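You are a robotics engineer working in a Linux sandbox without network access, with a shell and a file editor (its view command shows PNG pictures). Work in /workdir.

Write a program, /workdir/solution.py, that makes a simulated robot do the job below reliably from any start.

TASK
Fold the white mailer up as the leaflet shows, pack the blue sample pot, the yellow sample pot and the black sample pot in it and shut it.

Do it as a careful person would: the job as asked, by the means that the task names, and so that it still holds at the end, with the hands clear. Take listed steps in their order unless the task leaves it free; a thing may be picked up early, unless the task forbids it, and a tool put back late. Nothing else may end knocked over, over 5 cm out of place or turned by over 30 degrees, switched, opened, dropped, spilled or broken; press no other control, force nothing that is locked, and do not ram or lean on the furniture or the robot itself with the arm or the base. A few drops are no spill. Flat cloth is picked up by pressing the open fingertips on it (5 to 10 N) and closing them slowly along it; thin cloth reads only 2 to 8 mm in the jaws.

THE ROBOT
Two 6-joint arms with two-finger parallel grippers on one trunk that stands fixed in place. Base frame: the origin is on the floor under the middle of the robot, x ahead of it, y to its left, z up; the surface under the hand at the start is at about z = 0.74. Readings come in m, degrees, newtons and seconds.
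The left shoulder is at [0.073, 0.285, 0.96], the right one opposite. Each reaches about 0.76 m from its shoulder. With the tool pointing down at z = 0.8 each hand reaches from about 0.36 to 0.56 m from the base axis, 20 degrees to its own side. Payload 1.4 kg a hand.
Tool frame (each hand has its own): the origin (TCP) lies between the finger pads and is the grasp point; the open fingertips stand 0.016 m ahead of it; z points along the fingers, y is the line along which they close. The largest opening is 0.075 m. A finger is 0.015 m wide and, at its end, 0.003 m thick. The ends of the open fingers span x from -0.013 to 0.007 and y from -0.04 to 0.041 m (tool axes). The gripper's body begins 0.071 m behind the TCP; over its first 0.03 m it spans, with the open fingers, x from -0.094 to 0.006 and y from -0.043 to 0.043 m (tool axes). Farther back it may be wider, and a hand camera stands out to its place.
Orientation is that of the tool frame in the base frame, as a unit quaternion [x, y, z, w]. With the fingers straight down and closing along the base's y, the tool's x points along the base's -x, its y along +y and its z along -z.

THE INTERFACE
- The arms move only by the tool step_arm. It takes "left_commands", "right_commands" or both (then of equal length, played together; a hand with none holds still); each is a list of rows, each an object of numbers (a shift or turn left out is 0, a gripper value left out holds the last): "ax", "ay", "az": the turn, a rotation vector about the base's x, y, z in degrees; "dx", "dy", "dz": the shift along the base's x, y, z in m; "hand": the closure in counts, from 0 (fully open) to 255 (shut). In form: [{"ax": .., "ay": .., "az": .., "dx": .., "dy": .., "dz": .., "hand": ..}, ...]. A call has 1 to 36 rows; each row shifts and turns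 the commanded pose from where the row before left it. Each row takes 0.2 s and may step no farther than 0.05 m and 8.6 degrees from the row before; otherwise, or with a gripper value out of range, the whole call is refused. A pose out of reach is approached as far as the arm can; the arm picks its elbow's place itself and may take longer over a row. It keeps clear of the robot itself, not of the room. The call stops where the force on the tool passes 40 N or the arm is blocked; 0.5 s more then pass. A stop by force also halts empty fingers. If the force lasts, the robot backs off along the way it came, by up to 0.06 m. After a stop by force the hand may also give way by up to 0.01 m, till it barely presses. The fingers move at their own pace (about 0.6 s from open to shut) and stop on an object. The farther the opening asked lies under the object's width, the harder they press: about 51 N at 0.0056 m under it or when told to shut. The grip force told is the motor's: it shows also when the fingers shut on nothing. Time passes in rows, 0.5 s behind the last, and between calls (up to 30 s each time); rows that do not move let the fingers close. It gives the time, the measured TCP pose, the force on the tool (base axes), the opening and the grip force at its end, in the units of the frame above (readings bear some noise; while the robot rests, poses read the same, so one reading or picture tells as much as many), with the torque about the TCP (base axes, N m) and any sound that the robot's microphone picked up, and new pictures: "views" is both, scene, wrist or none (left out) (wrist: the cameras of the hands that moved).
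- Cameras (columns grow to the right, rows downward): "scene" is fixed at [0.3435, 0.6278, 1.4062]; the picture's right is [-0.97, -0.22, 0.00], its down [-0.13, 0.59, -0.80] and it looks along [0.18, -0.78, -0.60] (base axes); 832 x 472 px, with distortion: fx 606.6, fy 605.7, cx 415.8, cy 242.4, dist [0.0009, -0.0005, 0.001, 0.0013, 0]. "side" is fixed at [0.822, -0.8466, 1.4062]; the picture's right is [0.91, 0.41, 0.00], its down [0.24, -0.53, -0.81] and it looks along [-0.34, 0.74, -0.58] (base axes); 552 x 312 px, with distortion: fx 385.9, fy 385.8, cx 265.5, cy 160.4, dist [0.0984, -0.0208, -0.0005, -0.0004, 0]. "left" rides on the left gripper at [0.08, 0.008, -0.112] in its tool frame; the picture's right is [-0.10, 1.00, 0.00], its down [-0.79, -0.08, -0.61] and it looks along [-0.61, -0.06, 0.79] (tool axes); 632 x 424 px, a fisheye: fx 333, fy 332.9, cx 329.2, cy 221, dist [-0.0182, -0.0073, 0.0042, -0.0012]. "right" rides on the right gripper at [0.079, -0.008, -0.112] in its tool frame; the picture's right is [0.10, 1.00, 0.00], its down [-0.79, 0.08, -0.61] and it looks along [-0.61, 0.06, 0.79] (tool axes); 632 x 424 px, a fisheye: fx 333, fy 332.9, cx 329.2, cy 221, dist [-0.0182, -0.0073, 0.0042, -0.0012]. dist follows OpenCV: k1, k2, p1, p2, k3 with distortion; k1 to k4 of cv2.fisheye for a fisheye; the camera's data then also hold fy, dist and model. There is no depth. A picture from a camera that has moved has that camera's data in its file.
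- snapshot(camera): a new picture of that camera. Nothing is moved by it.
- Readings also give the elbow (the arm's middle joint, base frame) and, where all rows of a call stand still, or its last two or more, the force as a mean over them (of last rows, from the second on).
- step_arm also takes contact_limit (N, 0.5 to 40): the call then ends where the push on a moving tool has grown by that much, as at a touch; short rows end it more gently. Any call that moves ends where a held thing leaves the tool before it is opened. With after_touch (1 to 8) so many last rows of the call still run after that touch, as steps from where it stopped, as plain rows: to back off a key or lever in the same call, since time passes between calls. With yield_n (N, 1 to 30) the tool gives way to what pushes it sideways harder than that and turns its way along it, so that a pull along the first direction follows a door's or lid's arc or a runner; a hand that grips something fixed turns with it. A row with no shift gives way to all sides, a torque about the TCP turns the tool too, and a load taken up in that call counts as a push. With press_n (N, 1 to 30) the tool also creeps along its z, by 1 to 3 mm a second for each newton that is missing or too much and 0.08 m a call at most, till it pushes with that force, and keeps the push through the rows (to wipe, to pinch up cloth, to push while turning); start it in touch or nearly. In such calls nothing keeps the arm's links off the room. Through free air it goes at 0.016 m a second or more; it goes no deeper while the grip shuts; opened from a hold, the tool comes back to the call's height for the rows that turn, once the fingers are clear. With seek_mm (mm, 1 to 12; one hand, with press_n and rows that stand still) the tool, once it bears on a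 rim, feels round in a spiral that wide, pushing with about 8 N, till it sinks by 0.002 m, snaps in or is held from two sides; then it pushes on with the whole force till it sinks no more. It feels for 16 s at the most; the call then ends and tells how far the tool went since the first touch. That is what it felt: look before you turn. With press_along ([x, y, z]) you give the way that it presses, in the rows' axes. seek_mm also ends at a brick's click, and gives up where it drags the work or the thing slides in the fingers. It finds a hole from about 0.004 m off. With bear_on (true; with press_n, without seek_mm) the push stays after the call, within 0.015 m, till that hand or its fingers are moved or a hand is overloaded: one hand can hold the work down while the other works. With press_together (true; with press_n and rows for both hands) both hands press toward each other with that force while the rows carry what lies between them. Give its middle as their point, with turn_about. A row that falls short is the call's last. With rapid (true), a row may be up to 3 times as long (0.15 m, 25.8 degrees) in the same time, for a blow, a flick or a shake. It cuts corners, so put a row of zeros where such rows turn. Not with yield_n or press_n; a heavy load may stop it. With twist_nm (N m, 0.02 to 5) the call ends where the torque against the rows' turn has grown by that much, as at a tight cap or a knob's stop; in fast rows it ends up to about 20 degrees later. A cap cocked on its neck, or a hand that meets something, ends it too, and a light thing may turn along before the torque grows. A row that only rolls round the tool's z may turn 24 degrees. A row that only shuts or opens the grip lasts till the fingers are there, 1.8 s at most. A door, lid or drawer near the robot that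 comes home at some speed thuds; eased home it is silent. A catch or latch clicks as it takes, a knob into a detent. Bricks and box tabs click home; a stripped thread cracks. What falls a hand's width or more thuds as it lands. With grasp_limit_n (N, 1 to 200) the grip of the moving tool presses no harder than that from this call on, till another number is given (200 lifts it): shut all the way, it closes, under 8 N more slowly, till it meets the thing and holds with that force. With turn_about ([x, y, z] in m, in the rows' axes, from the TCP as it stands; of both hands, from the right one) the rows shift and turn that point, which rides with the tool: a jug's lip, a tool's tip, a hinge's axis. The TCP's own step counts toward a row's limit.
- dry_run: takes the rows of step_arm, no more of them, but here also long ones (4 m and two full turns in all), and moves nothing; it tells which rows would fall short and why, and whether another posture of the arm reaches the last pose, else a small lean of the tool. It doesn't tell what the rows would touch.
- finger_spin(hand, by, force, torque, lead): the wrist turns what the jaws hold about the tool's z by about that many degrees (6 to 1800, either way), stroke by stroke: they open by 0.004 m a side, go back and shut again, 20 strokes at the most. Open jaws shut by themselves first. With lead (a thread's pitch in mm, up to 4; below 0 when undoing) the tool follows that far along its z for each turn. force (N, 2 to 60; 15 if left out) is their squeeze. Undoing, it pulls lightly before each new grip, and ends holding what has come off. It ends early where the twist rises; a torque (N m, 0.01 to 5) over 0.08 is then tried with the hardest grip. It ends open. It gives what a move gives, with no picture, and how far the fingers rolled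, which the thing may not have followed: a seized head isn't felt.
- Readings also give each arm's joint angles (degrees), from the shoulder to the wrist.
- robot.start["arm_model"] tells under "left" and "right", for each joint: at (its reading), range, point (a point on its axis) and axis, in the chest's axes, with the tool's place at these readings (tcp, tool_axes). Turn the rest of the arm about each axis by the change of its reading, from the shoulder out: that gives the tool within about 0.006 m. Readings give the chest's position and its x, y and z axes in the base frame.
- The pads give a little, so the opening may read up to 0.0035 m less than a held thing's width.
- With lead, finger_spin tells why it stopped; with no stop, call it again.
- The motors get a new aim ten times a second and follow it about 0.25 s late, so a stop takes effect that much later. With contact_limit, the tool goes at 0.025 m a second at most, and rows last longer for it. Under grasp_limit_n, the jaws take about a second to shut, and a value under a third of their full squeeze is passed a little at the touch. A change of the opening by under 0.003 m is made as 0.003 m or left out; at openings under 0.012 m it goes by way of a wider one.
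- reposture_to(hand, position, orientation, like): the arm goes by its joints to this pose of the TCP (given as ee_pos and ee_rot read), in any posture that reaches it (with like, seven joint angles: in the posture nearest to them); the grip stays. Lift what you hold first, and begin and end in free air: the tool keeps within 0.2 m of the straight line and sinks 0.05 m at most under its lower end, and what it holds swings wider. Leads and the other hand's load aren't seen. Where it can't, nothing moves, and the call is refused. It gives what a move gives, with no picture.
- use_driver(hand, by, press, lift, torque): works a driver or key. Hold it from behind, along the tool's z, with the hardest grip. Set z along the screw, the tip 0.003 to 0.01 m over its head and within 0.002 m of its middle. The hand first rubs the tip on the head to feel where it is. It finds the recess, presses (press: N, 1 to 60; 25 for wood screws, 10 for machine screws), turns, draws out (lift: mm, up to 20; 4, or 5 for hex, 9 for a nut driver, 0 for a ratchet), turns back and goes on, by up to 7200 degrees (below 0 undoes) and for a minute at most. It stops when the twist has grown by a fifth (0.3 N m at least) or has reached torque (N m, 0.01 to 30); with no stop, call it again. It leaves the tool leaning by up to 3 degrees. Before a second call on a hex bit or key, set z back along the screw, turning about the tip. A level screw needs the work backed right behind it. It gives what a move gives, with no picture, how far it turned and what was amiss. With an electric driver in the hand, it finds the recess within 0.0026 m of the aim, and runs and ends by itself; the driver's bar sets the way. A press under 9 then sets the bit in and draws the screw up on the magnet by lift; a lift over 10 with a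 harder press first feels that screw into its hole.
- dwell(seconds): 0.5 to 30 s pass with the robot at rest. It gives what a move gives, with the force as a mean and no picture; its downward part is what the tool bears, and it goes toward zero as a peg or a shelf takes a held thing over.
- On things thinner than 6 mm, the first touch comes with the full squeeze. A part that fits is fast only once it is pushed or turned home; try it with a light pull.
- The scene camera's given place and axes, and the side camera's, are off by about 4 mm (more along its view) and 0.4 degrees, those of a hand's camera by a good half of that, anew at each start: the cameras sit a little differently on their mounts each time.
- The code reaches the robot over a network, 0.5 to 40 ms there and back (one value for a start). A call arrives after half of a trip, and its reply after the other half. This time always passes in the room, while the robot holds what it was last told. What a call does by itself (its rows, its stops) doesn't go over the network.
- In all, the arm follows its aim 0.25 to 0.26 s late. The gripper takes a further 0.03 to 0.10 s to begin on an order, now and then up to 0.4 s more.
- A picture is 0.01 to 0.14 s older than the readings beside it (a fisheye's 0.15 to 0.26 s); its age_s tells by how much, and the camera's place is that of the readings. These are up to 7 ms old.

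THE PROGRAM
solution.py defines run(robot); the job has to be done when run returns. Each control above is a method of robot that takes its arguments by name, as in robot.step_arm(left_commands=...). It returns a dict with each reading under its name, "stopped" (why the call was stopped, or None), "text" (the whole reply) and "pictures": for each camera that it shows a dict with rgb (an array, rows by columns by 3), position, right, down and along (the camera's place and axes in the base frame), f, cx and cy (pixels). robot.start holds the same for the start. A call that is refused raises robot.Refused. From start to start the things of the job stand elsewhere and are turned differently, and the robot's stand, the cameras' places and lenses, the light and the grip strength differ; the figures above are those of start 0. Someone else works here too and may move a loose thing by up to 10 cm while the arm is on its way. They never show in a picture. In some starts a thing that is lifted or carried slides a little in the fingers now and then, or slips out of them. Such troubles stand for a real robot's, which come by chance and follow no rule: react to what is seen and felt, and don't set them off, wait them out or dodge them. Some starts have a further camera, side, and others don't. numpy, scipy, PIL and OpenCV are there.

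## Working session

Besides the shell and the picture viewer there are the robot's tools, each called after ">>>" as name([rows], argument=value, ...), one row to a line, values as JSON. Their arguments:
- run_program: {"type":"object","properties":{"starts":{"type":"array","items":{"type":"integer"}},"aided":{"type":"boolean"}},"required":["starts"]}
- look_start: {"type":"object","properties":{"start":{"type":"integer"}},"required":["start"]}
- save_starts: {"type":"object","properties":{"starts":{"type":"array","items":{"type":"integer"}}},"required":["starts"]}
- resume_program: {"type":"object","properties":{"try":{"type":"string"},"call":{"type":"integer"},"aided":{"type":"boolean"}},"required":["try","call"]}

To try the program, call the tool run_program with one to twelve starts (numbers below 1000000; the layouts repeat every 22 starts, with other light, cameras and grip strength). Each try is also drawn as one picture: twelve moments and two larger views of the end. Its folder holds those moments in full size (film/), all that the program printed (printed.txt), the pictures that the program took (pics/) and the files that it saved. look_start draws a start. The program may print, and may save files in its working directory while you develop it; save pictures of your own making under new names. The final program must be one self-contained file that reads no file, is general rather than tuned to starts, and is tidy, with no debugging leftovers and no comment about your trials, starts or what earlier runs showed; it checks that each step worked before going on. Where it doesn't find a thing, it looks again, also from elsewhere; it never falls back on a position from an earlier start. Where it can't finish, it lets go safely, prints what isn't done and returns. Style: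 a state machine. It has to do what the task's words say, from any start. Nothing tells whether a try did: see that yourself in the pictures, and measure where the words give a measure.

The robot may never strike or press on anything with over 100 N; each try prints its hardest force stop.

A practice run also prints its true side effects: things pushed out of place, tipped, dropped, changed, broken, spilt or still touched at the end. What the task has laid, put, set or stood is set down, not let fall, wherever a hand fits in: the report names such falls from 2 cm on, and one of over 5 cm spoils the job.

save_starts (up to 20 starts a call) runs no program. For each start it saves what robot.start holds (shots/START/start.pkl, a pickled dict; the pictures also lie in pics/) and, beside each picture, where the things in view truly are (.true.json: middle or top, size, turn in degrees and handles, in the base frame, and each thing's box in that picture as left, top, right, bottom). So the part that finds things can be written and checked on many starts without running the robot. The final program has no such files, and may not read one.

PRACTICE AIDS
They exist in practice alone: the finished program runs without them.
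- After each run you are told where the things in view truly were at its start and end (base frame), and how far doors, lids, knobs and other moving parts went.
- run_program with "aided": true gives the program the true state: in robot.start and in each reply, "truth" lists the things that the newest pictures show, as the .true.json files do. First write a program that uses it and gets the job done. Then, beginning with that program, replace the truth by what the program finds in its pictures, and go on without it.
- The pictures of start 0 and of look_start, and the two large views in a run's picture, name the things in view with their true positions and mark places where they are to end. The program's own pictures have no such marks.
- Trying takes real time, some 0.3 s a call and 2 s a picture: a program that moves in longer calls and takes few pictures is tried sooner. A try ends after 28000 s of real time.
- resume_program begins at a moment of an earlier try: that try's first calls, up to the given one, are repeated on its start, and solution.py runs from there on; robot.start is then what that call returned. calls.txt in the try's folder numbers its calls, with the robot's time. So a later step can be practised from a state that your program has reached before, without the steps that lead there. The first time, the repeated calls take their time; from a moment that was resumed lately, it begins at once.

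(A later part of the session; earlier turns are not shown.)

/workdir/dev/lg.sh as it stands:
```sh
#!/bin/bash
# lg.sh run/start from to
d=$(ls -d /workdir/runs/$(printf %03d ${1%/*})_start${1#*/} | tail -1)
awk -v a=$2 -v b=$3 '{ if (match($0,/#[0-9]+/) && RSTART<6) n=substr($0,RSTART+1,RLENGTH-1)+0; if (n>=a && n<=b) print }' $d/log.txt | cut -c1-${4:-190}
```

View /workdir/dev/m1.png

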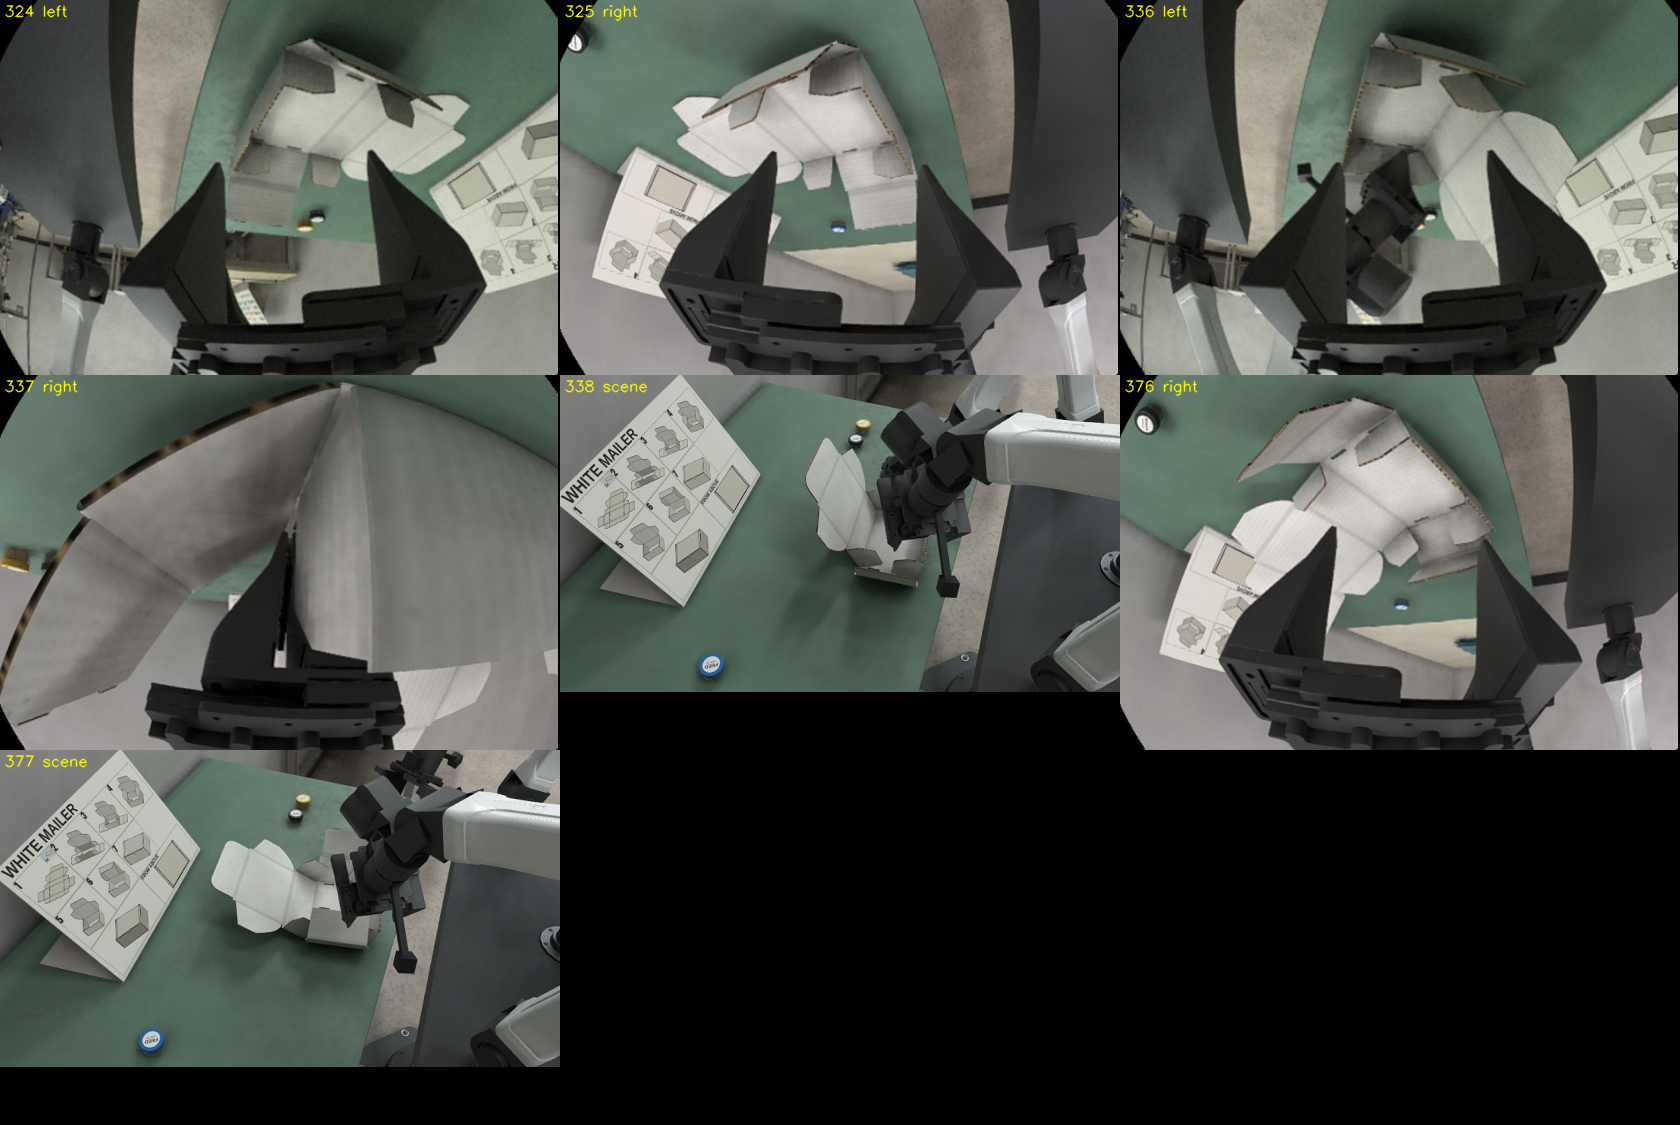

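```bash
cd /workdir && dev/lg.sh 102/67 305 345 200; echo; dev/lg.sh 102/84 319 345 200
```

```text
  #305 look (390 -4 -4) moved(-2 -4 -4) sup 0.77 err[ 1.1 -2.9 -0.4] row 44/44
   #306 r(-25 -180 66) o(1 20 40.3) e(-1 -2 4) F(0 -3 3) w0.0
   #307 r(-26 -75 96) o(-0 20 29.5) e(-0 -5 -2) F(-6 -4 1) w0.0
   #308 r(-26 -84 50) o(0 20 0.6) e(7 16 12) F(0 2 5) w60.2
   #309 r(-23 -81 42) o(0 20 0.8) e(7 13 8) F(-1 1 3) w44.2
   #310 r(-22 -76 8) o(0 20 1.8) e(8 9 8) F(-3 -2 3) w37.5
   #311 r(-23 -83 14) o(-0 20 1.0) e(1 4 -4) F(2 3 -4) w16.5
#311 t=549 real=923 == latch_side right
   #312 r(-23 -84 14) o(-1 20 1.1) e(1 3 -4) F(1 1 -2) w13.8 g8
   #313 r(-20 -85 3) o(-1 16 0.4) e(33 23 36) F(-3 -3 2) w9.0 g23 ! stopped in row 13 (right hand): the force on the tool passed its limit
latch_side: stopped in row 13 (right hand): the force on the tool passed its limit at 40 N (the readings are from after the stop); the commanded pose is now the measured one
   #314 r(-41 -87 55) o(-0 16 -0.7) e(-3 -1 -6) F(0 -0 -1) w35.0 g0
   #315 r(-46 -90 118) o(-0 15 -1.3) e(-5 -2 -6) F(-3 -3 -3) w35.0 g0
   #316 r(-41 -362 159) o(4 14 -0.9) e(-3 -3 -1) F(-1 0 -3) w75.0 g0
  #317 anchor right 
   #318 l(-16 99 69) o(-8 42 -0.9) e(-5 -1 -6) F(4 -2 -2) w28.0 g0
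   #319 l(-24 100 119) o(-8 40 -0.8) e(-7 1 -8) F(-1 3 -4) w28.0 g0
   #320 l(-91 363 153) o(3 14 -0.6) e(-7 3 -7) F(-1 -1 1) w75.0 g0
  #321 anchor left 
#321 t=564 real=945 == latch_side right
#321 t=564 real=945 == roll_side right
#321 t=564 real=945 == raise_back_wall right
   #322 l(-96 141 190) o(-56 28 -0.1) e(-2 -0 0) F(1 -0 0) w75.0 r(-76 -155 191) o(63 28 0.2) e(-0 -2 0) F(-1 -1 0) w75.0
  #324 look (392 -3 -6) moved(1 1 -2) sup 0.65 err[-0.4  1.  -0. ] bw 86/88 row 40/90 rwt 56/76 riw 69/103
  MISFIT row 40/90 
   #325 l(30 90 32) o(0 39 -0.1) e(0 0 1) F(-3 2 1) w35.0
   #326 l(31 90 32) o(0 39 0.0) e(1 -0 1) F(-1 1 1) w2.0
   #327 r(-19 -361 161) o(7 15 0.1) e(4 0 1) F(-4 2 -1) w75.0
   #328 l(24 92 27) o(-4 44 -0.7) e(52 -27 44) F(-5 0 12) w2.0
#328 t=574 real=962 == roll_side right
   #329 r(-88 -149 189) o(60 28 -0.0) e(-3 -2 -1) F(0 0 0) w75.0
  #331 look (389 0 -6) moved(-3 0 -6) sup 0.73 err[ 2.5 -3.5 -0.1] lfe 92/87 row 92/90 rwt 60/78 riw 69/103
   #332 r(-23 -122 54) o(-0 20 0.2) e(1 -2 2) F(-0 -1 2) w75.0
   #333 r(-24 -76 62) o(-0 19 24.5) e(0 -1 -3) F(2 2 -0) w44.0
   #334 r(-29 -98 34) o(0 19 -2.7) e(1 -1 1) F(-1 -2 1) w44.0
   #335 r(-30 -86 4) o(-0 19 -0.7) e(1 0 3) F(-1 -0 2) w40.0
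   #336 r(-23 -86 16) o(-0 20 0.2) e(1 1 -2) F(2 1 -0) w16.0
#336 t=589 real=992 == latch_side right
   #337 r(-23 -88 16) o(-0 20 -0.3) e(1 -0 -2) F(0 1 0) w9.0 g26
   #338 r(-25 -88 10) o(-1 14 -0.9) e(27 24 40) F(-6 -3 23) w9.0 g26 ! heard: click, click
   #339 r(-23 -87 13) o(-1 19 0.5) e(1 1 -0) F(5 5 0) w9.0 g25
   #340 r(-26 -92 105) o(-0 20 -0.2) e(-2 -3 -5) F(3 3 -2) w26.0 g0
   #341 r(-21 -363 161) o(5 16 -0.5) e(1 1 1) F(-2 1 -2) w74.7 g0
   #342 l(-22 96 79) o(-5 44 -0.4) e(2 0 -2) F(4 -3 -3) w28.0 g0
#342 t=602 real=1018 == roll_side left
   #343 l(-99 137 189) o(-54 28 -0.3) e(0 -1 -1) F(-1 0 -1) w75.0 r(-73 -155 188) o(65 28 0.1) e(-2 -0 -2) F(1 1 1) w74.7
  #345 look (389 14 -5) moved(-2 14 1) sup 0.81 err[-0.2 -2.5 -0.1] riw 94/99

  #319 look (391 9 4) moved(-1 9 4) sup 0.76 err[-0.6  0.1  0.4] low 45/44 rbe 88/83
   #320 l(-22 178 63) o(-0 21 -40.1) e(1 0 1) F(-1 1 2) w0.0
   #321 l(-24 75 96) o(0 20 -30.0) e(0 4 -2) F(0 3 2) w0.0
   #322 l(-25 83 50) o(-0 20 -1.2) e(8 -17 12) F(-0 -2 5) w60.3
   #323 l(-22 81 43) o(-0 20 -1.0) e(7 -14 9) F(1 -0 3) w44.4
   #324 l(-22 74 8) o(-0 20 -2.0) e(8 -11 7) F(0 -1 2) w37.4
   #325 l(-22 79 12) o(0 21 -1.7) e(3 -8 -6) F(0 0 0) w14.8 ! stopped in row 6 (left hand): the held thing left the tool; the comman
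   #326 l(-23 84 15) o(-0 20 -1.0) e(1 -4 -3) F(0 -2 -2) w14.4 r(24 -94 29) o(7 43 2.2) e(47 32 47) F(-6 -1 20) w2.2
#326 t=574 real=940 == latch_side left
   #327 l(-22 86 15) o(0 20 -0.5) e(2 -2 -3) F(-0 0 0) w11.1 g9
   #328 l(-23 84 3) o(1 18 0.0) e(31 -24 32) F(0 -1 0) w9.2 g8 ! stopped in row 12 (left hand): the force on the tool passed its limit 
latch_side: stopped in row 12 (left hand): the force on the tool passed its limit at 40 N (the readings are from after the stop); the commanded pose is now the measured one
   #329 l(-44 92 54) o(1 17 1.4) e(-3 6 -5) F(2 -1 -2) w35.2 g0
   #330 l(-49 96 119) o(0 15 2.2) e(-5 3 -5) F(-0 1 -2) w35.2 g0
   #331 l(-41 357 156) o(-4 14 0.9) e(-6 3 -3) F(-3 -1 -2) w75.1 g0
  #332 anchor left 
   #333 r(-18 -102 67) o(8 42 1.3) e(-5 -0 -7) F(3 1 -4) w28.1 g0
   #334 r(-26 -106 119) o(8 40 1.6) e(-7 -3 -9) F(-1 -1 -3) w28.1 g0
   #335 r(-96 -365 153) o(-5 13 0.4) e(-7 -1 -7) F(3 1 -0) w74.7 g0
  #336 anchor right 
#336 t=588 real=962 == latch_side left
#336 t=588 real=962 == roll_side left
#336 t=588 real=962 == raise_back_wall left
   #337 l(-74 157 190) o(-63 28 -0.1) e(-0 3 -0) F(1 -1 1) w75.1 r(-97 -144 190) o(55 28 0.3) e(-1 -3 -0) F(-1 -0 -1) w74.7
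  #339 look (391 6 6) moved(-1 -3 2) sup 0.65 err[-1.1  0.9  0.4] bw 85/88 lfe 84/90 low 48/90 lwt 53/76 liw 65/103
  MISFIT low 48/90 
   #340 r(30 -88 34) o(-0 39 0.2) e(0 1 2) F(-3 -2 1) w34.8
   #341 r(30 -89 34) o(0 39 0.3) e(0 1 2) F(-1 -1 1) w2.2
   #342 l(-22 356 160) o(-7 15 -0.4) e(-1 -2 0) F(-1 -1 0) w75.1
   #343 r(25 -90 28) o(5 44 1.3) e(52 31 46) F(-2 2 14) w2.2
#343 t=598 real=979 == roll_side left
   #344 l(-85 150 189) o(-59 28 -0.1) e(-0 2 -1) F(4 -2 2) w75.1
```

```bash
cd /workdir && sed -n 1,200p src/p2_vision.py; cat dev/st.py
```

```text
# ---------------------------------------------------------------- vision

class Picture:
    """A white-balanced picture, with its camera's pose and how uncertain that is."""

    def __init__(self, data, pose, pivot, spread, obstacles):
        self.lens = data
        self.pose = self.believed = pose
        self.pivot, self.spread, self.obstacles = pivot, spread, obstacles
        rgb = gaussian_filter(data['rgb'].astype(np.float32), (0.7, 0.7, 0))
        low = rgb.min(-1)
        self.rgb = rgb / rgb[low >= np.percentile(low, 93)].mean(0)
        low, high = self.rgb.min(-1), self.rgb.max(-1)
        self.white = np.maximum(low - 0.5 * (high - low), 0)
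        self.green = (self.rgb[..., 1] - self.rgb[..., 0]) / (high + 0.1)
        self.blind = np.zeros(low.shape, np.uint8)
        if data['model'] == 'fisheye':
            self.blind = self.gripper_mask(high)

    @staticmethod
    def gripper_mask(brightness):
        """The dark things that reach the picture's border: the own fingers and the lens's rim."""
        dark = cv2.morphologyEx(np.uint8(brightness < 0.33), cv2.MORPH_OPEN, np.ones((5, 5)))
        labels = cv2.connectedComponents(dark)[1]
        border = np.unique(np.r_[labels[-1], labels[0, [0, -1]]])
        return cv2.dilate(np.uint8(np.isin(labels, border[border > 0])), np.ones((7, 7)))

    def project(self, points):
        x, y, z = np.moveaxis(self.pose.inv() @ points, -1, 0)
        lens, d = self.lens, self.lens['dist']
        if lens['model'] == 'fisheye':
            radius = np.hypot(x, y) + 1e-9
            angle = np.minimum(np.arctan2(radius, z), 1.5)
            scale = angle * np.polyval([d[3], d[2], d[1], d[0], 1], angle ** 2) / radius
            u, v = x * scale, y * scale
        else:
            x, y = x / np.maximum(z, 1), y / np.maximum(z, 1)
            r2 = np.minimum(x * x + y * y, 2)
            scale = np.polyval([d[4], d[1], d[0], 1], r2)
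            u = x * scale + 2 * d[2] * x * y + d[3] * (r2 + 2 * x * x)
            v = y * scale + 2 * d[3] * x * y + d[2] * (r2 + 2 * y * y)
        return np.stack([lens['f'] * u + lens['cx'], lens['fy'] * v + lens['cy']], -1)

    def read(self, layer, pixels):
        """A layer's values at the pixels; NaN where the camera is blind."""
        where = [pixels[..., 1], pixels[..., 0]]
        values = map_coordinates(layer, where, order=1, cval=np.nan)
        return np.where(map_coordinates(self.blind, where, order=0, cval=1), np.nan, values)

    def unblocked(self, points):
        """Which points no arm hides."""
        rays = points - self.pose.p
        length, rays = np.linalg.norm(rays, axis=-1), unit(rays)
        clear = np.ones(length.shape, bool)
        for centre, radius in self.obstacles:
            centre = centre - self.pose.p
            along = rays @ centre
            clear &= (along < 0) | (along > length) | (centre @ centre - along ** 2 > radius ** 2)
        return clear

    def profiles(self, mailer, below, reach):
        """Across each edge in view, how sharply the card ends at offsets of up to reach."""
        edges = mailer.edges(self.pose.p, below)
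        pixels = self.project(edges.points)
        keep = self.unblocked(edges.points) & np.isfinite(self.read(self.white, pixels))
        edges, pixels = Edges(*(values[keep] for values in edges)), pixels[keep]
        slopes = self.project(edges.points[:, None] + np.eye(3)) - pixels[:, None]
        across = unit(np.einsum('nij,ni->nj', slopes, edges.tangents)) @ [[0, -1], [1, 0]]
        gains = np.einsum('nij,nj->ni', slopes, across)
        sign = np.sign((gains * edges.normals).sum(1))[:, None]
        across, gains = across * sign, gains * sign
        scale = np.linalg.norm(gains, axis=1)
        limit = np.clip(reach * scale, 1.5, 60)[:, None]
        count = int(2 * limit.max(initial=2)) + 3
        offsets = np.arange(-count, count + 1) / 2
        line = pixels[:, None] + offsets[:, None] * across[:, None]
        far_side = line + (across * (edges.cuts * scale)[:, None])[:, None]
        white, beyond, green = (self.read(layer, where) for layer, where in (
            (self.white, line), (self.white, far_side), (self.green, far_side)))

        def fall(values):
            return (values[:, :-4] - values[:, 4:]) / (0.3 + values[:, :-4] + values[:, 4:])

        shaded = edges.shaded[:, None]
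        drop = np.fmax(fall(white) * (shaded | (white[:, :-4] > 0.25)),
                       shaded * np.fmax(-0.8 * fall(beyond), green[:, 4:] - green[:, :-4]))
        offsets = offsets[2:-2]
        drop = np.nan_to_num(drop) * (1 - 0.3 * np.minimum(abs(offsets) / limit, 1) ** 2)
        drop[abs(offsets) > limit + 0.5] = 0
        return edges.points, edges.panels, gains, offsets, drop

    def measure(self, mailer, reach):
        """Edge points, their panels, pixels per mm of shift, and the offsets found (or NaN)."""
        points, panels, gains, offsets, drop = self.profiles(mailer, 'base', reach)
        best = np.clip(drop.argmax(1), 1, len(offsets) - 2)
        a, b, c = (drop[np.arange(len(best)), best + k] for k in (-1, 0, 1))
        found = offsets[best] + 0.25 * np.clip((a - c) / np.minimum(a - 2 * b + c, -1e-6), -1, 1)
        found[(b < 0.05) | (a <= 0) | (c <= 0)] = np.nan
        return points, panels, gains, found

    def evidence(self, mailer, below='base', reach=1.5):
        """For each edge point in view, from 0 to 1, how well the picture bears it out."""
        drop = self.profiles(mailer, below, reach)[-1]
        return np.clip((drop.max(1) - 0.02) / 0.08, 0, 1)


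def support(pictures, mailer, below='base'):
    """The share of the edges in view that the pictures bear out, and their number."""
    evidence = np.concatenate([picture.evidence(mailer, below) for picture in pictures])
    return evidence.sum() / (len(evidence) + 1), len(evidence)


def refine(pictures, mailer, loose, slack, reaches):
    """Fits the mailer's pose, its hinges and the cameras' poses to the edges in the pictures.

    loose is how far the pose may be off (shifts, then turns in radians), slack the same for the
    hinges, in degrees. Gives the mailer, each camera's correction and that one's covariance.
    """
    hinge_spread = np.radians([slack.get(name, 1.0) for name in HINGES])
    prior = np.linalg.inv(block_diag(np.diag(np.r_[loose, hinge_spread] ** 2),
                                     *[picture.spread for picture in pictures]))
    first = 6 + len(HINGES)
    total = np.zeros(len(prior))
    for picture in pictures:
        picture.pose = picture.believed
    for reach in reaches:
        frames = mailer.frames()
        pivots = np.array([frames[name] @ PANELS[name].pivot for name in HINGES])
        axes = np.array([frames[name].R @ PANELS[name].axis for name in HINGES])
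        blocks = []
        for k, picture in enumerate(pictures):
            points, panels, gains, found = picture.measure(mailer, reach)
            rows = np.zeros((len(points), len(prior)))
            rows[:, :6] = np.c_[gains, np.cross(points - mailer.pose.p, gains)]
            swing = np.cross(axes, points[:, None] - pivots)
            rows[:, 6:first] = np.einsum('nhi,ni->nh', swing, gains) * CARRIES[panels]
            rows[:, first + 6 * k:][:, :6] = -np.c_[gains, np.cross(points - picture.pivot, gains)]
            noise = np.hypot(0.4, 0.4 * np.linalg.norm(gains, axis=1))
            blocks.append((np.c_[rows, found] / noise[:, None])[np.isfinite(found)])
        rows, found = np.vstack(blocks)[:, :-1], np.vstack(blocks)[:, -1]
        step = np.zeros(len(prior))
        for width in np.geomspace(reach * 2, max(reach / 4, 1), 6):
            weights = 1 / (1 + ((found - rows @ step) / width) ** 2) / (8 * max(reach / 3, 1) ** 2)
            information = prior + rows.T @ (weights[:, None] * rows)
            step = np.linalg.solve(information, rows.T @ (weights * found) - prior @ total)
        total += step
        angles = {name: mailer.angles[name] + np.degrees(change)
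                  for name, change in zip(HINGES, step[6:first])}
        mailer = Mailer(mailer.pose.nudged(step[:6]), angles)
        for picture, twist in zip(pictures, step[first:].reshape(-1, 6)):
            picture.pose = picture.pose.nudged(twist, picture.pivot)
    covariance = np.linalg.inv(information)
    return mailer, total[first:].reshape(-1, 6), [
        covariance[k:k + 6, k:k + 6] for k in range(first, len(prior), 6)]


def scan(pictures, mailer, hinge, low, high):
    """The mailer with that hinge at the angle, from low to high, that fits the pictures best."""
    def score(candidate):
        return sum((picture.evidence(candidate, hinge) - 0.45).sum() for picture in pictures)

    return max((mailer.changed(angles={hinge: angle}) for angle in np.arange(low, high + 1, 3.0)),
               key=score)


def search(pictures, mailer, shift, turn, pitch):
    """The mailer moved to the best place on a grid of shifts and turns about its present one."""
    steps = np.arange(-(shift // pitch), shift // pitch + 1) * pitch
    shifts = np.array([(x, y, 0) for x in steps for y in steps])
    count = int(np.ceil(turn / (0.35 * pitch)))
    poses = [mailer.pose @ Frame(R=rz(angle)) for angle in np.linspace(-turn, turn, 2 * count + 1)]
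    scores = np.zeros((len(poses), len(shifts)))
    for picture in pictures:
        for k, pose in enumerate(poses):
            points, normals = (a[::3] for a in mailer.changed(pose).edges(picture.pose.p)[:2])
            inside, outside = (
                picture.read(picture.white, picture.project(shifts[:, None] + points + away))
                for away in (-0.6 * pitch * normals, 0.6 * pitch * normals))
            contrast = (inside - outside) / (0.3 + inside + outside)
            scores[k] += np.nansum(np.clip(contrast, -0.15, 0.15) - 0.03, 1)
    k, j = np.unravel_index(scores.argmax(), scores.shape)
    return mailer.changed(Frame(poses[k].p + shifts[j], poses[k].R))


def grid(x0, x1, y0, y1, pitch, height=0.0):
    x, y = np.meshgrid(np.arange(x0, x1, pitch), np.arange(y0, y1, pitch), indexing='ij')
    return np.dstack([x, y, np.full(x.shape, TABLE + height)])


def from_above(picture, points):
    """The colours at a grid of points, as red, green and blue layers; NaN where not in view."""
    pixels = picture.project(points)
    clear = picture.unblocked(points)
    return [np.where(clear, picture.read(picture.rgb[..., k], pixels), np.nan) for k in range(3)]


def ring_mean(layer, inner, outer, pitch):
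    steps = np.arange(-(outer // pitch), outer // pitch + 1) * pitch
    radius = np.hypot(*np.meshgrid(steps, steps))
    kernel = np.float32((radius >= inner) & (radius <= outer))
import sys,pickle,glob,numpy as np
exec(''.join(open(f).read() for f in sorted(glob.glob('/workdir/src/p*.py'))))
np.set_printoptions(precision=1,suppress=True,linewidth=200)
def fat(o):
    if type(o) is dict and '__c' in o: x=object.__new__(globals()[o['__c']]); x.__dict__.update(fat(o['d'])); return x
    if type(o) is dict: return {k:fat(v) for k,v in o.items()}
    if type(o) in(list,tuple): return type(o)(map(fat,o))
    return o
def rundir(r):
    n,_,s=r.partition('/'); return sorted(glob.glob(f'/workdir/runs/{int(n):03d}_start{s or "*"}'))[-1]
def jobs(r):
    S=pickle.load(open(rundir(r)+'/states.pkl','rb')); out={}
    for n,v in S.items():
        j=object.__new__(Job); j.__dict__.update(fat(pickle.loads(v))[0]); out[n]=j
    return out
```

```bash
cd /workdir && cat src/p1_geometry.py
```

```text
"""Folds a flat mailer, packs three sample pots in it and shuts it.

Lengths are in mm, angles in degrees and forces in N. The mailer's frame lies in the middle of
its base, with x toward the lid, y to the left and z up from the table.
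"""
import re
from collections import Counter, namedtuple

import cv2
import numpy as np
from scipy.linalg import block_diag
from scipy.ndimage import gaussian_filter, map_coordinates
from scipy.spatial.transform import Rotation

HANDS = ('left', 'right')
SIDE = {'left': 1, 'right': -1}
OTHER = {'left': 'right', 'right': 'left'}
POTS = ('blue', 'yellow', 'black')
TABLE = 740.0
TIP = np.array([-1.5, 0.0, 17.0])  # the fingertips, in the tool's frame
OPEN = 75.0
POT_HEIGHT = 24.0


class Stuck(Exception):
    """The job can't go on."""


# ---------------------------------------------------------------- geometry

def rot(vector):
    """The matrix of a rotation vector in radians."""
    return cv2.Rodrigues(np.asarray(vector, float))[0]


def rotvec(matrix):
    return Rotation.from_matrix(matrix).as_rotvec()


def rx(angle):
    return rot([np.radians(angle), 0, 0])


def ry(angle):
    return rot([0, np.radians(angle), 0])


def rz(angle):
    return rot([0, 0, np.radians(angle)])


def polar(angle, radius=1.0):
    return radius * np.array([np.cos(np.radians(angle)), np.sin(np.radians(angle))])


def wrap(angle):
    return (angle + 180) % 360 - 180


def unit(vectors):
    return vectors / (np.linalg.norm(vectors, axis=-1, keepdims=True) + 1e-12)


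def tool(heading, pitch=0, roll=0):
    """Fingers down, then swung toward the heading by pitch and to the left of it by roll."""
    return rz(heading) @ rx(roll) @ ry(-pitch) @ np.diag([-1.0, 1.0, -1.0])


class Frame:
    """A place p and axes R; frame @ other composes frames or maps points."""

    def __init__(self, p=(0, 0, 0), R=np.eye(3)):
        self.p = np.array(p, float)
        self.R = R

    def __matmul__(self, other):
        if isinstance(other, Frame):
            return Frame(self @ other.p, self.R @ other.R)
        return np.asarray(other, float) @ self.R.T + self.p

    def inv(self):
        return Frame(-self.R.T @ self.p, self.R.T)

    @property
    def yaw(self):
        return np.degrees(np.arctan2(-self.R[0, 1], self.R[1, 1]))

    def nudged(self, twist, pivot=None):
        """Shifted by twist[:3] and turned by twist[3:] (radians) about the pivot."""
        pivot = self.p if pivot is None else pivot
        turn = rot(twist[3:])
        return Frame(pivot + twist[:3] + turn @ (self.p - pivot), turn @ self.R)

    def twist_to(self, other):
        return np.r_[other.p - self.p, rotvec(other.R @ self.R.T)]

    def toward(self, other, share, pivot=(0, 0, 0)):
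        """Part of the way to another frame, with the local point pivot going straight."""
        start = self @ pivot
        twist = np.r_[other @ pivot - start, rotvec(other.R @ self.R.T)]
        return self.nudged(share * twist, start)


def on_table(x, y, yaw):
    return Frame((x, y, TABLE), rz(yaw))


WORLD = on_table(0, 0, 0)


# ---------------------------------------------------------------- the mailer

Panel = namedtuple('Panel', 'parent pivot axis outline normals')
# Along outlines: how wide the card's cut side looks, and whether the face is turned from the light.
Edges = namedtuple('Edges', 'points normals tangents cuts shaded panels')
CARD = 3.0


def make_panels():
    """The flat blank: each panel with its hinge and its counter-clockwise outline."""
    panels = {}

    def add(name, parent, pivot, axis, outline):
        outline = cv2.convexHull(np.array(outline, np.float32))[:, 0].astype(float)
        normals = unit(np.roll(outline, -1, 0) - outline) @ [[0, -1], [1, 0]]
        panels[name] = Panel(parent, np.r_[pivot, CARD / 2], np.r_[axis, 0.0], outline, normals)

    def mirrored(points, sx, sy):
        return [(sx * x, sy * y) for x, y in points]

    def rectangle(x0, x1, y0, y1):
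        return [(x0, y0), (x1, y0), (x1, y1), (x0, y1)]

    tuck = [(244, 76.7), (280, 76.7), (289, 75), (296, 70), (300, 63), (300.7, 56)]
    ear = [(64.8, 90), (122.6, 90), (120.4, 122), (107.7, 146), (68.5, 146), (64.8, 142)]
    wing = [(127, 82), (237.5, 82), (218.7, 134.6), (178, 134.6), (150, 117), (140, 108),
            (134, 100), (129, 90)]
    inner = [(-59.2, 163.1), (59.2, 163.1), (56.3, 223), (-56.3, 223)]
    add('base', None, (0, 0), (0, 0), rectangle(-61.5, 61.5, -93.2, 93.2))
    add('front wall', 'base', (-61.5, 0), (0, 1), rectangle(-124.3, -61.5, -90, 90))
    add('back wall', 'base', (61.5, 0), (0, -1), rectangle(61.5, 124.5, -90, 90))
    add('lid', 'back wall', (124.5, 0), (0, -1), rectangle(124.5, 244, -82, 82))
    add('tuck flap', 'lid', (244, 0), (0, -1), tuck + mirrored(tuck, 1, -1))
    for side, m in SIDE.items():
        add(side + ' front ear', 'front wall', (0, 90 * m), (m, 0), mirrored(ear, -1, m))
        add(side + ' back ear', 'back wall', (0, 90 * m), (m, 0), mirrored(ear, 1, m))
        add(side + ' wing', 'lid', (0, 82 * m), (m, 0), mirrored(wing, 1, m))
        add(side + ' outer wall', 'base', (0, 93.2 * m), (m, 0),
            rectangle(-63, 63, 93.2 * m, 156.2 * m))
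        add(side + ' wall top', side + ' outer wall', (0, 156.2 * m), (m, 0),
            rectangle(-59.2, 59.2, 156.2 * m, 163.1 * m))
        add(side + ' inner wall', side + ' wall top', (0, 163.1 * m), (m, 0),
            mirrored(inner, 1, m))
    return panels


PANELS = make_panels()
HINGES = list(PANELS)[1:]
OUTLINE = np.vstack([np.c_[p.outline, np.zeros(len(p.outline))] for p in PANELS.values()])


def within(panel, points, margin=0.0):
    """Which points of the flat blank lie on the panel, grown by the margin."""
    reach = (panel.outline * panel.normals).sum(1) + margin
    return (points[..., :2] @ panel.normals.T <= reach).all(-1)


def chain(name):
    """The hinges between a panel and the base."""
    return [] if name == 'base' else [name] + chain(PANELS[name].parent)


def outline_samples(name, spacing=5.0):
    """Points round a panel, their outward normals, and the panel across each (or '')."""
    panel = PANELS[name]
    points, normals = [], []
    for a, b, normal in zip(panel.outline, np.roll(panel.outline, -1, 0), panel.normals):
        count = int(np.linalg.norm(b - a) / spacing)
        for i in range(count):
            points.append(np.r_[a + (b - a) * (i + 0.5) / count, CARD / 2])
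            normals.append(np.r_[normal, 0])
    points, normals = np.array(points), np.array(normals)
    across = np.full(len(points), '', object)
    for other in PANELS:
        if other != name:
            across[within(PANELS[other], points + 0.5 * normals)] = other
    return points, normals, across


SAMPLES = {name: outline_samples(name) for name in PANELS}
CARRIES = np.array([[hinge in chain(name) for hinge in HINGES] for name in PANELS])


class Mailer:
    """Where the mailer's base lies and how far each hinge is folded."""

    def __init__(self, pose, angles=None):
        self.pose = pose
        self.angles = dict.fromkeys(HINGES, 0.0) | (angles or {})

    def changed(self, pose=None, angles=None):
        return Mailer(pose or self.pose, self.angles | (angles or {}))

    def frames(self):
        """For each panel, the map from the flat blank to the room."""
        frames = {'base': self.pose}
        for name in HINGES:
            panel = PANELS[name]
            turn = rot(panel.axis * np.radians(self.angles[name]))
            frames[name] = frames[panel.parent] @ Frame(panel.pivot - turn @ panel.pivot, turn)
        return frames

    def hides(self, points, eye):
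        """Which points the card hides from the eye."""
        hidden = np.zeros(len(points), bool)
        distance = np.linalg.norm(points - eye, axis=1)
        for name, frame in self.frames().items():
            inverse = frame.inv()
            a, b = inverse @ points, inverse @ eye
            share = (CARD / 2 - a[:, 2]) / (b[2] - a[:, 2] + 1e-9)
            crosses = (share * distance > 4) & (share < 1) & (abs(a[:, 2] - CARD / 2) > 1.6)
            hidden |= crosses & within(PANELS[name], a + share[:, None] * (b - a), 1.5)
        return hidden

    def edges(self, eye, below='base'):
        """The outlines that an eye sees, of a panel and those that hang on it."""
        frames = self.frames()
        facing = {name: unit(eye - frame @ SAMPLES[name][0].mean(0)) @ frame.R[:, 2]
                  for name, frame in frames.items()}
        parts = []
        for number, (name, frame) in enumerate(frames.items()):
            covered = name.endswith('ear') and self.angles[name.split()[0] + ' inner wall'] > 60
            if covered or below not in chain(name) + ['base']:
                continue
            points, normals, across = SAMPLES[name]
            rim = np.isin(across, [other for other in PANELS if facing[other] * facing[name] < 0])
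            keep = ((across == '') | rim) & (abs(facing[name]) > 0.12)
            face = np.sign(facing[name]) * frame.R[:, 2]
            normals = normals @ frame.R.T
            tangents = np.cross(frame.R[:, 2], normals)
            out = unit(np.cross(tangents, eye - frame @ points))
            out *= np.sign((out * normals).sum(1))[:, None]
            points = frame @ points + np.where(rim[:, None], out, face) * CARD / 2
            cuts = ~rim * np.maximum(-CARD * out @ face, 0)
            flags = np.tile([face[2] < 0.8, number], (len(points), 1))
            parts.append(np.c_[points, out, tangents, cuts, flags][keep])
        parts = np.vstack(parts)
        parts = parts[~self.hides(parts[:, :3], eye)]
        return Edges(*np.split(parts[:, :9], 3, 1), parts[:, 9], *parts[:, 10:].T.astype(int))
```

```bash
cd /workdir && cat src/p3_robot.py; sed -n 200,264p src/p2_vision.py
```

```text
# ---------------------------------------------------------------- the robot

JOINTS = [0, 1, 3, 4, 5, 6]
STIFFNESS = np.array([75e3, 75e3, 75e3, 11e3, 11e3, 10e3])  # of the joints, N mm per radian

Way = namedtuple('Way', 'pose jaws step force lever', defaults=(None,) * 5)


class Setback(Exception):
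    """A step went wrong in a way that letting go and trying again may mend."""


def way(frame, point, axes, jaws=None, push=None, step=None, lever=TIP):
    """The tool's point lever at a point of the frame, pressing with push; jaws is the opening."""
    axes = frame.R @ axes
    force = None if push is None else frame.R @ push
    return Way(Frame(frame @ point - axes @ lever, axes), jaws, step, force, lever)


def jaws(opening):
    return Way(jaws=opening)


PAUSE = Way()
Row = namedtuple('Row', 'command jaws way')


def between(start, end, step, turn):
    """Evenly spaced poses after start up to end, at most step and turn apart."""
    twist = start.twist_to(end)
    count = int(np.ceil(max(np.linalg.norm(twist[:3]) / step,
                            np.degrees(np.linalg.norm(twist[3:])) / turn, 0.5) - 1e-3))
    return [start.nudged(twist * k / count) for k in range(1, count + 1)]


def remaining(ways, first):
    """The waypoints from that one on, the first of them with the pose and opening then due."""
    if first == len(ways):
        return []
    due = ways[0]
    for target in ways[1:first + 1]:
        due = (target if target.pose else due)._replace(
            jaws=due.jaws if target.jaws is None else target.jaws)
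    return [due, *ways[first + 1:]]


def leaning_out(target, hand):
    """The waypoint with the wrist a little farther from the other arm."""
    twist = np.array([0, 0, 0, -0.1 * SIDE[hand], 0, 0])
    return target._replace(pose=target.pose and target.pose.nudged(twist, target.pose @ TIP))


class Arm:
    """An arm's kinematics, with a learnt linear model of how far the tool is off its readings."""
    SPREAD = np.r_[[0.025] * 6, [10] * 3, [0.015] * 3, [0.001] * 3, [0.003] * 6, [0.25] * 6,
                   [1] * 12, [2.5] * 3, [0.004] * 3]
    NOISE = np.diag([0.8] * 3 + [0.002] * 3) ** 2

    def __init__(self, start, hand):
        model = start['arm_model'][hand]
        chest = np.array(start['chest position'])
        self.zero = np.radians(model['at'])[JOINTS]
        self.low, self.high = np.radians(model['range'])[JOINTS].T
        self.points = 1000 * (chest + model['point'])[JOINTS]
        self.axes = unit(np.array(model['axis'])[JOINTS])
        self.tool = Frame(1000 * (chest + model['tcp']),
                          Rotation.from_matrix(np.transpose(model['tool_axes'])).as_matrix())
        self.forget()

    def forget(self):
        self.errors = np.zeros(len(self.SPREAD))
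        self.covariance = np.diag(self.SPREAD ** 2)

    def links(self, q):
        """The tool's pose, its Jacobian, and each joint's place and link frame."""
        link, places, links = Frame(), [], []
        for point, axis, angle in zip(self.points, self.axes, q - self.zero):
            places.append(link @ point)
            turn = rot(axis * angle)
            link = link @ Frame(point - turn @ point, turn)
            links.append(link)
        pose = link @ self.tool
        axes = np.array([link.R @ axis for link, axis in zip(links, self.axes)])
        return pose, np.vstack([np.cross(axes, pose.p - places).T, axes.T]), places, links

    def solve(self, pose, q=None):
        """Joint angles for a pose, and the degrees left to their limits (below 0: out of reach)."""
        q = self.zero if q is None else q
        weights = np.array([1, 1, 1, 200, 200, 200])
        for _ in range(50):
            now, jacobian = self.links(q)[:2]
            error, jacobian = weights * now.twist_to(pose), weights[:, None] * jacobian
            if np.linalg.norm(error) < 0.05:
                return q, np.degrees(np.minimum(q - self.low, self.high - q).min())
            step = np.linalg.solve(jacobian.T @ jacobian + 100 * np.eye(6), jacobian.T @ error)
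            q = np.clip(q + step / max(1, abs(step).max() / 0.4), self.low - 0.2, self.high + 0.2)
        return q, -90

    def effects(self, q, lag=np.zeros(6), camera=False):
        """The twist of the tool (or of its camera) per unit of each error in the model."""
        pose, jacobian, places, links = self.links(q)
        masses = [(1, 1.4, (places[1] + places[2]) / 2), (2, 1.0, (places[2] + places[3]) / 2),
                  (3, 0.8, places[4]), (5, 0.8, pose @ (-30, 0, -100))]
        torques = np.array([
            sum(jacobian[3:, j] @ np.cross(centre - places[j], [0, 0, -0.0098 * mass])
                for link, mass, centre in masses if j <= link) for j in range(6)])

        def shifts(axes):
            return np.vstack([axes, np.zeros((3, 3))])

        def turns(centre, axes):
            return np.vstack([np.cross(axes.T, pose.p - centre).T, axes])

        sag, play = jacobian * torques, jacobian * np.tanh(torques / 0.05)
        return np.hstack([jacobian, shifts(np.eye(3)), turns(places[0], np.eye(3)),
                          sag[:, 1:4] * [1, 1, 3], sag[:, 3:], play[:, 3:], jacobian * lag,
                          *[shifts(link.R) for link in links[:4]], camera * shifts(pose.R),
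                          camera * turns(pose @ (80, 0, -112), pose.R)])

    def true(self, reading, q, lag=np.zeros(6)):
        return reading.nudged(self.effects(q, lag) @ self.errors)

    def command_for(self, pose, q):
        """The reading at which the tool truly has the pose, and the joint angles there."""
        for _ in range(2):
            q = self.solve(pose.nudged(-self.effects(q) @ self.errors), q)[0]
        return pose.nudged(-self.effects(q) @ self.errors), q

    def spared(self, pose, q):
        """The pose, tilted about the fingertips as far as the wrist's range demands."""
        excess = q - np.clip(q, self.low + 0.05, self.high - 0.05)
        wrist = [joint for joint in (3, 4) if excess[joint]]
        if not wrist:
            return pose
        tilts = np.vstack([np.cross(np.eye(3), -pose.R @ TIP).T, np.eye(3)])
        gains = np.linalg.lstsq(self.links(q)[1], tilts, rcond=None)[0]
        tilt = np.linalg.lstsq(gains[wrist], -excess[wrist], rcond=None)[0]
        return pose.nudged(np.r_[0, 0, 0, np.clip(tilt, -0.15, 0.15)], pose @ TIP)

    def loaded(self, target, q):
        """The pose to aim for so that the soft joints press with the waypoint's force."""
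        if target.force is None:
            return target.pose
        jacobian = self.links(self.solve(target.pose, q)[0])[1]
        wrench = np.r_[target.force, np.cross(target.pose.R @ target.lever, target.force)]
        return target.pose.nudged(jacobian @ (jacobian.T @ wrench / STIFFNESS))

    def learn(self, effects, correction, remaining):
        """Takes in a camera's measured correction, and the covariance that remains of it."""
        spread = effects @ self.covariance @ effects.T + self.NOISE
        gain = self.covariance @ effects.T @ np.linalg.inv(spread)
        self.errors = self.errors + gain @ correction
        self.covariance = self.covariance - gain @ (spread - remaining) @ gain.T


class Bot:
    """Moves the hands through true poses and takes pictures."""
    HAND_SHAPE = [((-8, 0, -8), 25), ((-30, 0, -45), 50), ((-42, 0, -100), 62),
                  ((-42, 0, -170), 55), ((85, 0, -120), 22)]

    def __init__(self, robot):
        self.robot = robot
        self.state = robot.start
        self.arms = {hand: Arm(robot.start, hand) for hand in HANDS}
        self.commands = {hand: self.reading(hand) for hand in HANDS}
        self.adrift = set()  # hands whose commanded pose is unknown, as a row fell short
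        self.clicks = 0

    def reading(self, hand):
        return Frame(1000 * np.array(self.state[hand + '_ee_pos']),
                     Rotation.from_quat(self.state[hand + '_ee_rot']).as_matrix())

    def joints(self, hand):
        return np.radians(self.state[hand + '_joint angles'])[JOINTS]

    def width(self, hand):
        return 1000 * self.state[hand + '_gripper_width']

    def lag(self, hand):
        """How far each joint trails its command."""
        arm, q = self.arms[hand], self.joints(hand)
        lag = arm.solve(self.commands[hand], q)[0] - arm.solve(self.reading(hand), q)[0]
        return np.clip(lag, -0.012, 0.012)

    def pose(self, hand):
        return self.arms[hand].true(self.reading(hand), self.joints(hand), self.lag(hand))

    def aim(self, hand):
        arm, command = self.arms[hand], self.commands[hand]
        return arm.true(command, arm.solve(command, self.joints(hand))[0])

    def elbow(self, hand, target):
        """The elbow's bend at a pose; 0 out of reach, or with the camera too near the chest."""
        arm = self.arms[hand]
        command, q = arm.command_for(target.pose, self.joints(hand))
        q, slack = arm.solve(command, q)
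        return np.degrees(q[2]) if slack > 6 and (command @ (89, 0, -121))[0] > 180 else 0

    def rows(self, hand, ways, step, turn):
        """The rows that lead through the waypoints, by at most step and turn each."""
        arm, command, q = self.arms[hand], self.commands[hand], self.joints(hand)
        pose, rows = self.aim(hand), []
        for number, target in enumerate(ways):
            end = pose if target.pose is None else arm.loaded(target, q)
            for part in between(pose, end, target.step or step, turn):
                goal, q = arm.command_for(part, q)
                for command in between(command, arm.spared(goal, q), 49, 8.55):
                    rows.append(Row(command, target.jaws, number))
            pose = end
        return rows

    def send(self, rows, squeeze):
        arguments = {} if squeeze is None else {'grasp_limit_n': squeeze}
        for hand in rows:
            arguments[hand + '_commands'] = commands = []
            for row in rows[hand]:
                twist = self.commands[hand].twist_to(row.command)
                values = np.r_[twist[:3] / 1000, np.degrees(twist[3:])]
                commands.append(dict(zip(('dx', 'dy', 'dz', 'ax', 'ay', 'az'), values.tolist())))
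                if row.jaws is not None:
                    commands[-1]['hand'] = int(255 * (1 - min(row.jaws, OPEN) / OPEN))
                self.commands[hand] = row.command
        self.state = self.robot.step_arm(**arguments)
        heard = re.findall(r'^heard.*', self.state['text'], re.M)
        self.clicks += sum(line.count('click') for line in heard)

    def anchor(self, hand):
        """Sets a hand's commanded pose to where it is."""
        reading = self.reading(hand)
        try:
            self.state = self.robot.reposture_to(
                hand=hand, position=list(self.state[hand + '_ee_pos']),
                orientation=list(self.state[hand + '_ee_rot']),
                like=list(self.state[hand + '_joint angles']))
        except self.robot.Refused:
            return
        self.commands[hand] = reading
        self.adrift.discard(hand)

    def check_in(self, hands):
        """Anchors those hands in free air that rest far from their commanded poses."""
        for hand in hands:
            if np.linalg.norm(self.reading(hand).p - self.commands[hand].p) > 12:
                self.anchor(hand)

    def play(self, rows, squeeze):
        """Plays rows in step for the hands. Gives the row in which they were cut short, if any."""
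        count = max(map(len, rows.values()))
        for path in rows.values():
            path += path[-1:] * (count - len(path))
        for first in range(0, count, 36):
            self.send({hand: path[first:first + 36] for hand, path in rows.items()}, squeeze)
            text = self.state['text']
            if self.state['stopped']:
                self.commands = {hand: self.reading(hand) for hand in HANDS}
                self.adrift.clear()
                row = re.search(r'stopped in row (\d+)', text)
                return min(first + (int(row[1]) if row else 36), count) - 1
            short = dict(re.findall(r'(left|right) hand out of reach.*?row (\d+)', text))
            if short:
                row = first + min(map(int, short.values())) - 1
                self.commands |= {hand: path[row].command for hand, path in rows.items()}
                self.adrift |= short.keys()
                return row
        return None

    def both(self, ways, step=30, turn=7.5, squeeze=None):
        """Moves each hand through its waypoints, leaving out those that it can't reach."""
        for _ in range(6):
            for hand in self.adrift & ways.keys():
                self.anchor(hand)
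            resting = {hand: [Way(self.aim(hand))] for hand in HANDS if hand not in ways}
            rows = {hand: self.rows(hand, ways[hand], step, turn) for hand in ways}
            row, stopped = self.play(rows, squeeze), self.state['stopped']
            if row is None:
                return
            if stopped and 'left the tool' not in self.state['text']:
                raise Setback(stopped)
            # A flap that moves in the fingers ends the call too: go on from where it stopped.
            crowded = self.adrift & rows.keys() if 'other arm' in self.state['text'] else set()
            ways = {hand: remaining(ways[hand], path[row].way + (hand in self.adrift - crowded))
                    for hand, path in rows.items()} | (resting if stopped else {})
            for hand in crowded:
                rest = Way(self.aim(hand)), *ways[hand]
                ways[hand] = [leaning_out(target, hand) for target in rest]
            ways = {hand: rest for hand, rest in ways.items() if rest}
            if not ways:
                return
        raise Setback('the hands are kept from their way')

    def move(self, hand, *ways, **options):
        self.both({hand: ways}, **options)

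    def grip(self, hand, squeeze):
        """Shuts the jaws with that force and gives the opening that is left."""
        self.move(hand, jaws(0), squeeze=squeeze)
        return self.width(hand)

    def make_up(self, hand, target):
        """Aims past a waypoint by as much as friction has kept the hand from it."""
        for _ in range(2):
            miss = target.pose.p - self.pose(hand).p
            if np.linalg.norm(miss) > 4:
                self.move(hand, Way(Frame(miss) @ self.aim(hand)), PAUSE, step=6)

    def relax(self, hand):
        """Stops a hand pressing."""
        self.move(hand, Way(self.pose(hand)))

    def wait(self, seconds):
        self.state = self.robot.dwell(seconds=seconds)

    def spheres(self, hand):
        """Spheres that roughly fill a hand and its arm."""
        pose = self.pose(hand)
        places = self.arms[hand].links(self.joints(hand))[2]
        joints = [pose @ (-42, 0, -200), places[3], places[2] + [0, 0, 30], places[1]]
        return [(pose @ centre, radius) for centre, radius in self.HAND_SHAPE] + [
            (a + (b - a) * share, 55) for a, b in zip(joints, joints[1:])
            for share in (0.25, 0.5, 0.75, 1)]

    def camera_effects(self, hand):
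        return self.arms[hand].effects(self.joints(hand), self.lag(hand), camera=True)

    def picture(self, camera):
        data = self.robot.snapshot(camera=camera)['pictures'][camera]
        axes = Rotation.from_matrix(np.transpose([data['right'], data['down'], data['along']]))
        pose = Frame(1000 * np.array(data['position']), axes.as_matrix())
        obstacles = [sphere for hand in HANDS if hand != camera for sphere in self.spheres(hand)]
        if camera not in HANDS:
            return Picture(data, pose, pose.p, np.diag([6] * 3 + [0.008] * 3) ** 2, obstacles)
        arm, effects, tcp = self.arms[camera], self.camera_effects(camera), self.reading(camera).p
        twist = effects @ arm.errors
        spread = effects @ arm.covariance @ effects.T + arm.NOISE
        return Picture(data, pose.nudged(twist, tcp), tcp + twist[:3], spread, obstacles)


    kernel = np.float32((radius >= inner) & (radius <= outer))
    return cv2.filter2D(np.nan_to_num(layer).astype(np.float32), -1, kernel / kernel.sum())


def pot_scores(picture, points, pitch, colour):
    """How much each point looks like the middle of that pot's cap: a label in a coloured ring."""
    red, green, blue = from_above(picture, points)
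    high = np.maximum(np.maximum(red, green), blue)
    low = np.minimum(np.minimum(red, green), blue)
    tint = {'blue': 5 * (np.minimum(blue - red - 0.3 * high, blue - green - 0.05 * high)) / high,
            'yellow': 5 * (np.minimum(green - blue - 0.2 * high, red - green + 0.05)) / high,
            'black': np.minimum(6 * (0.42 - high), 25 * (0.07 - green + red))}[colour]
    tint = np.clip(tint, 0, 1)
    label = np.clip(4 * (low - 0.5 * (high - low) - 0.3), 0, 1)
    ring = ring_mean(tint, 16.5, 21, pitch) - ring_mean(tint, 32, 40, pitch)
    middle = ring_mean(label, 0, 15, pitch) - ring_mean(label, 16.5, 21, pitch)
    steep = np.clip((unit(picture.pose.p - points)[..., 2] - 0.35) / 0.25, 0, 1)
    return steep * np.maximum(ring, 0) * (0.35 + 0.65 * np.maximum(middle, 0))


def find_pot(pictures, colour, points, pitch, allowed=True):
    """The likeliest place of a pot among a grid of points, and its score from 0 to 1."""
    scores = np.array([pot_scores(picture, points, pitch, colour) for picture in pictures])
    scores = scores * allowed
    total = gaussian_filter(scores ** 2, (0, 6 / pitch, 6 / pitch)).sum(0)
    near = np.linalg.norm(points - points.reshape(-1, 3)[total.argmax()], axis=-1) < 15
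    best = max(scores * near, key=np.max)
    weights = np.maximum(best - 0.8 * best.max(), 0)[..., None] + 1e-12
    return (points * weights).sum((0, 1))[:2] / weights.sum(), best.max()


class Table:
    """The table top's extent, and where on it something else stands."""
    PITCH = 5.0
    POINTS = grid(100, 950, -700, 700, PITCH)

    def __init__(self, pictures, mailer, known):
        bare = np.zeros(self.POINTS.shape[:2], bool)
        for picture in pictures:
            red, green, blue = from_above(picture, self.POINTS)
            bare |= (green > 1.15 * red) & (green > 1.04 * blue) & (green > 0.15)
        bare = cv2.morphologyEx(np.uint8(bare), cv2.MORPH_OPEN, np.ones((3, 3)))
        if not bare.any():
            raise Stuck('the table was not found')
        extent = np.zeros_like(bare)
        flat = mailer.pose.inv() @ self.POINTS
        loose = np.any([within(panel, flat, 20) for panel in PANELS.values()], 0)
        for place in known:
            loose |= np.linalg.norm(self.POINTS[..., :2] - place, axis=-1) < 50
        labels = cv2.connectedComponents(np.uint8(bare | loose))[1]
        top = bare & (labels == np.bincount(labels[bare > 0]).argmax())
        cv2.fillConvexPoly(extent, cv2.convexHull(cv2.findNonZero(top)), 1)
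        free = cv2.morphologyEx(np.uint8(top | loose), cv2.MORPH_CLOSE, np.ones((7, 7)))
        self.inside = cv2.distanceTransform(extent, cv2.DIST_L2, 5) * self.PITCH
        self.room = cv2.distanceTransform(free & extent, cv2.DIST_L2, 5) * self.PITCH
        x, y = self.POINTS[..., 0], self.POINTS[..., 1]
        behind = np.uint8((free == 0) & (x > 550))
        self.far = x[(behind > 0) & (abs(y) < 300)].min(initial=950)
        self.inside *= 1 - cv2.morphologyEx(behind, cv2.MORPH_OPEN, np.ones((17, 17)))

    def value(self, layer, points):
        cells = (np.asarray(points)[..., :2] - self.POINTS[0, 0, :2]) / self.PITCH
        return map_coordinates(layer, np.moveaxis(cells, -1, 0), order=1)
```

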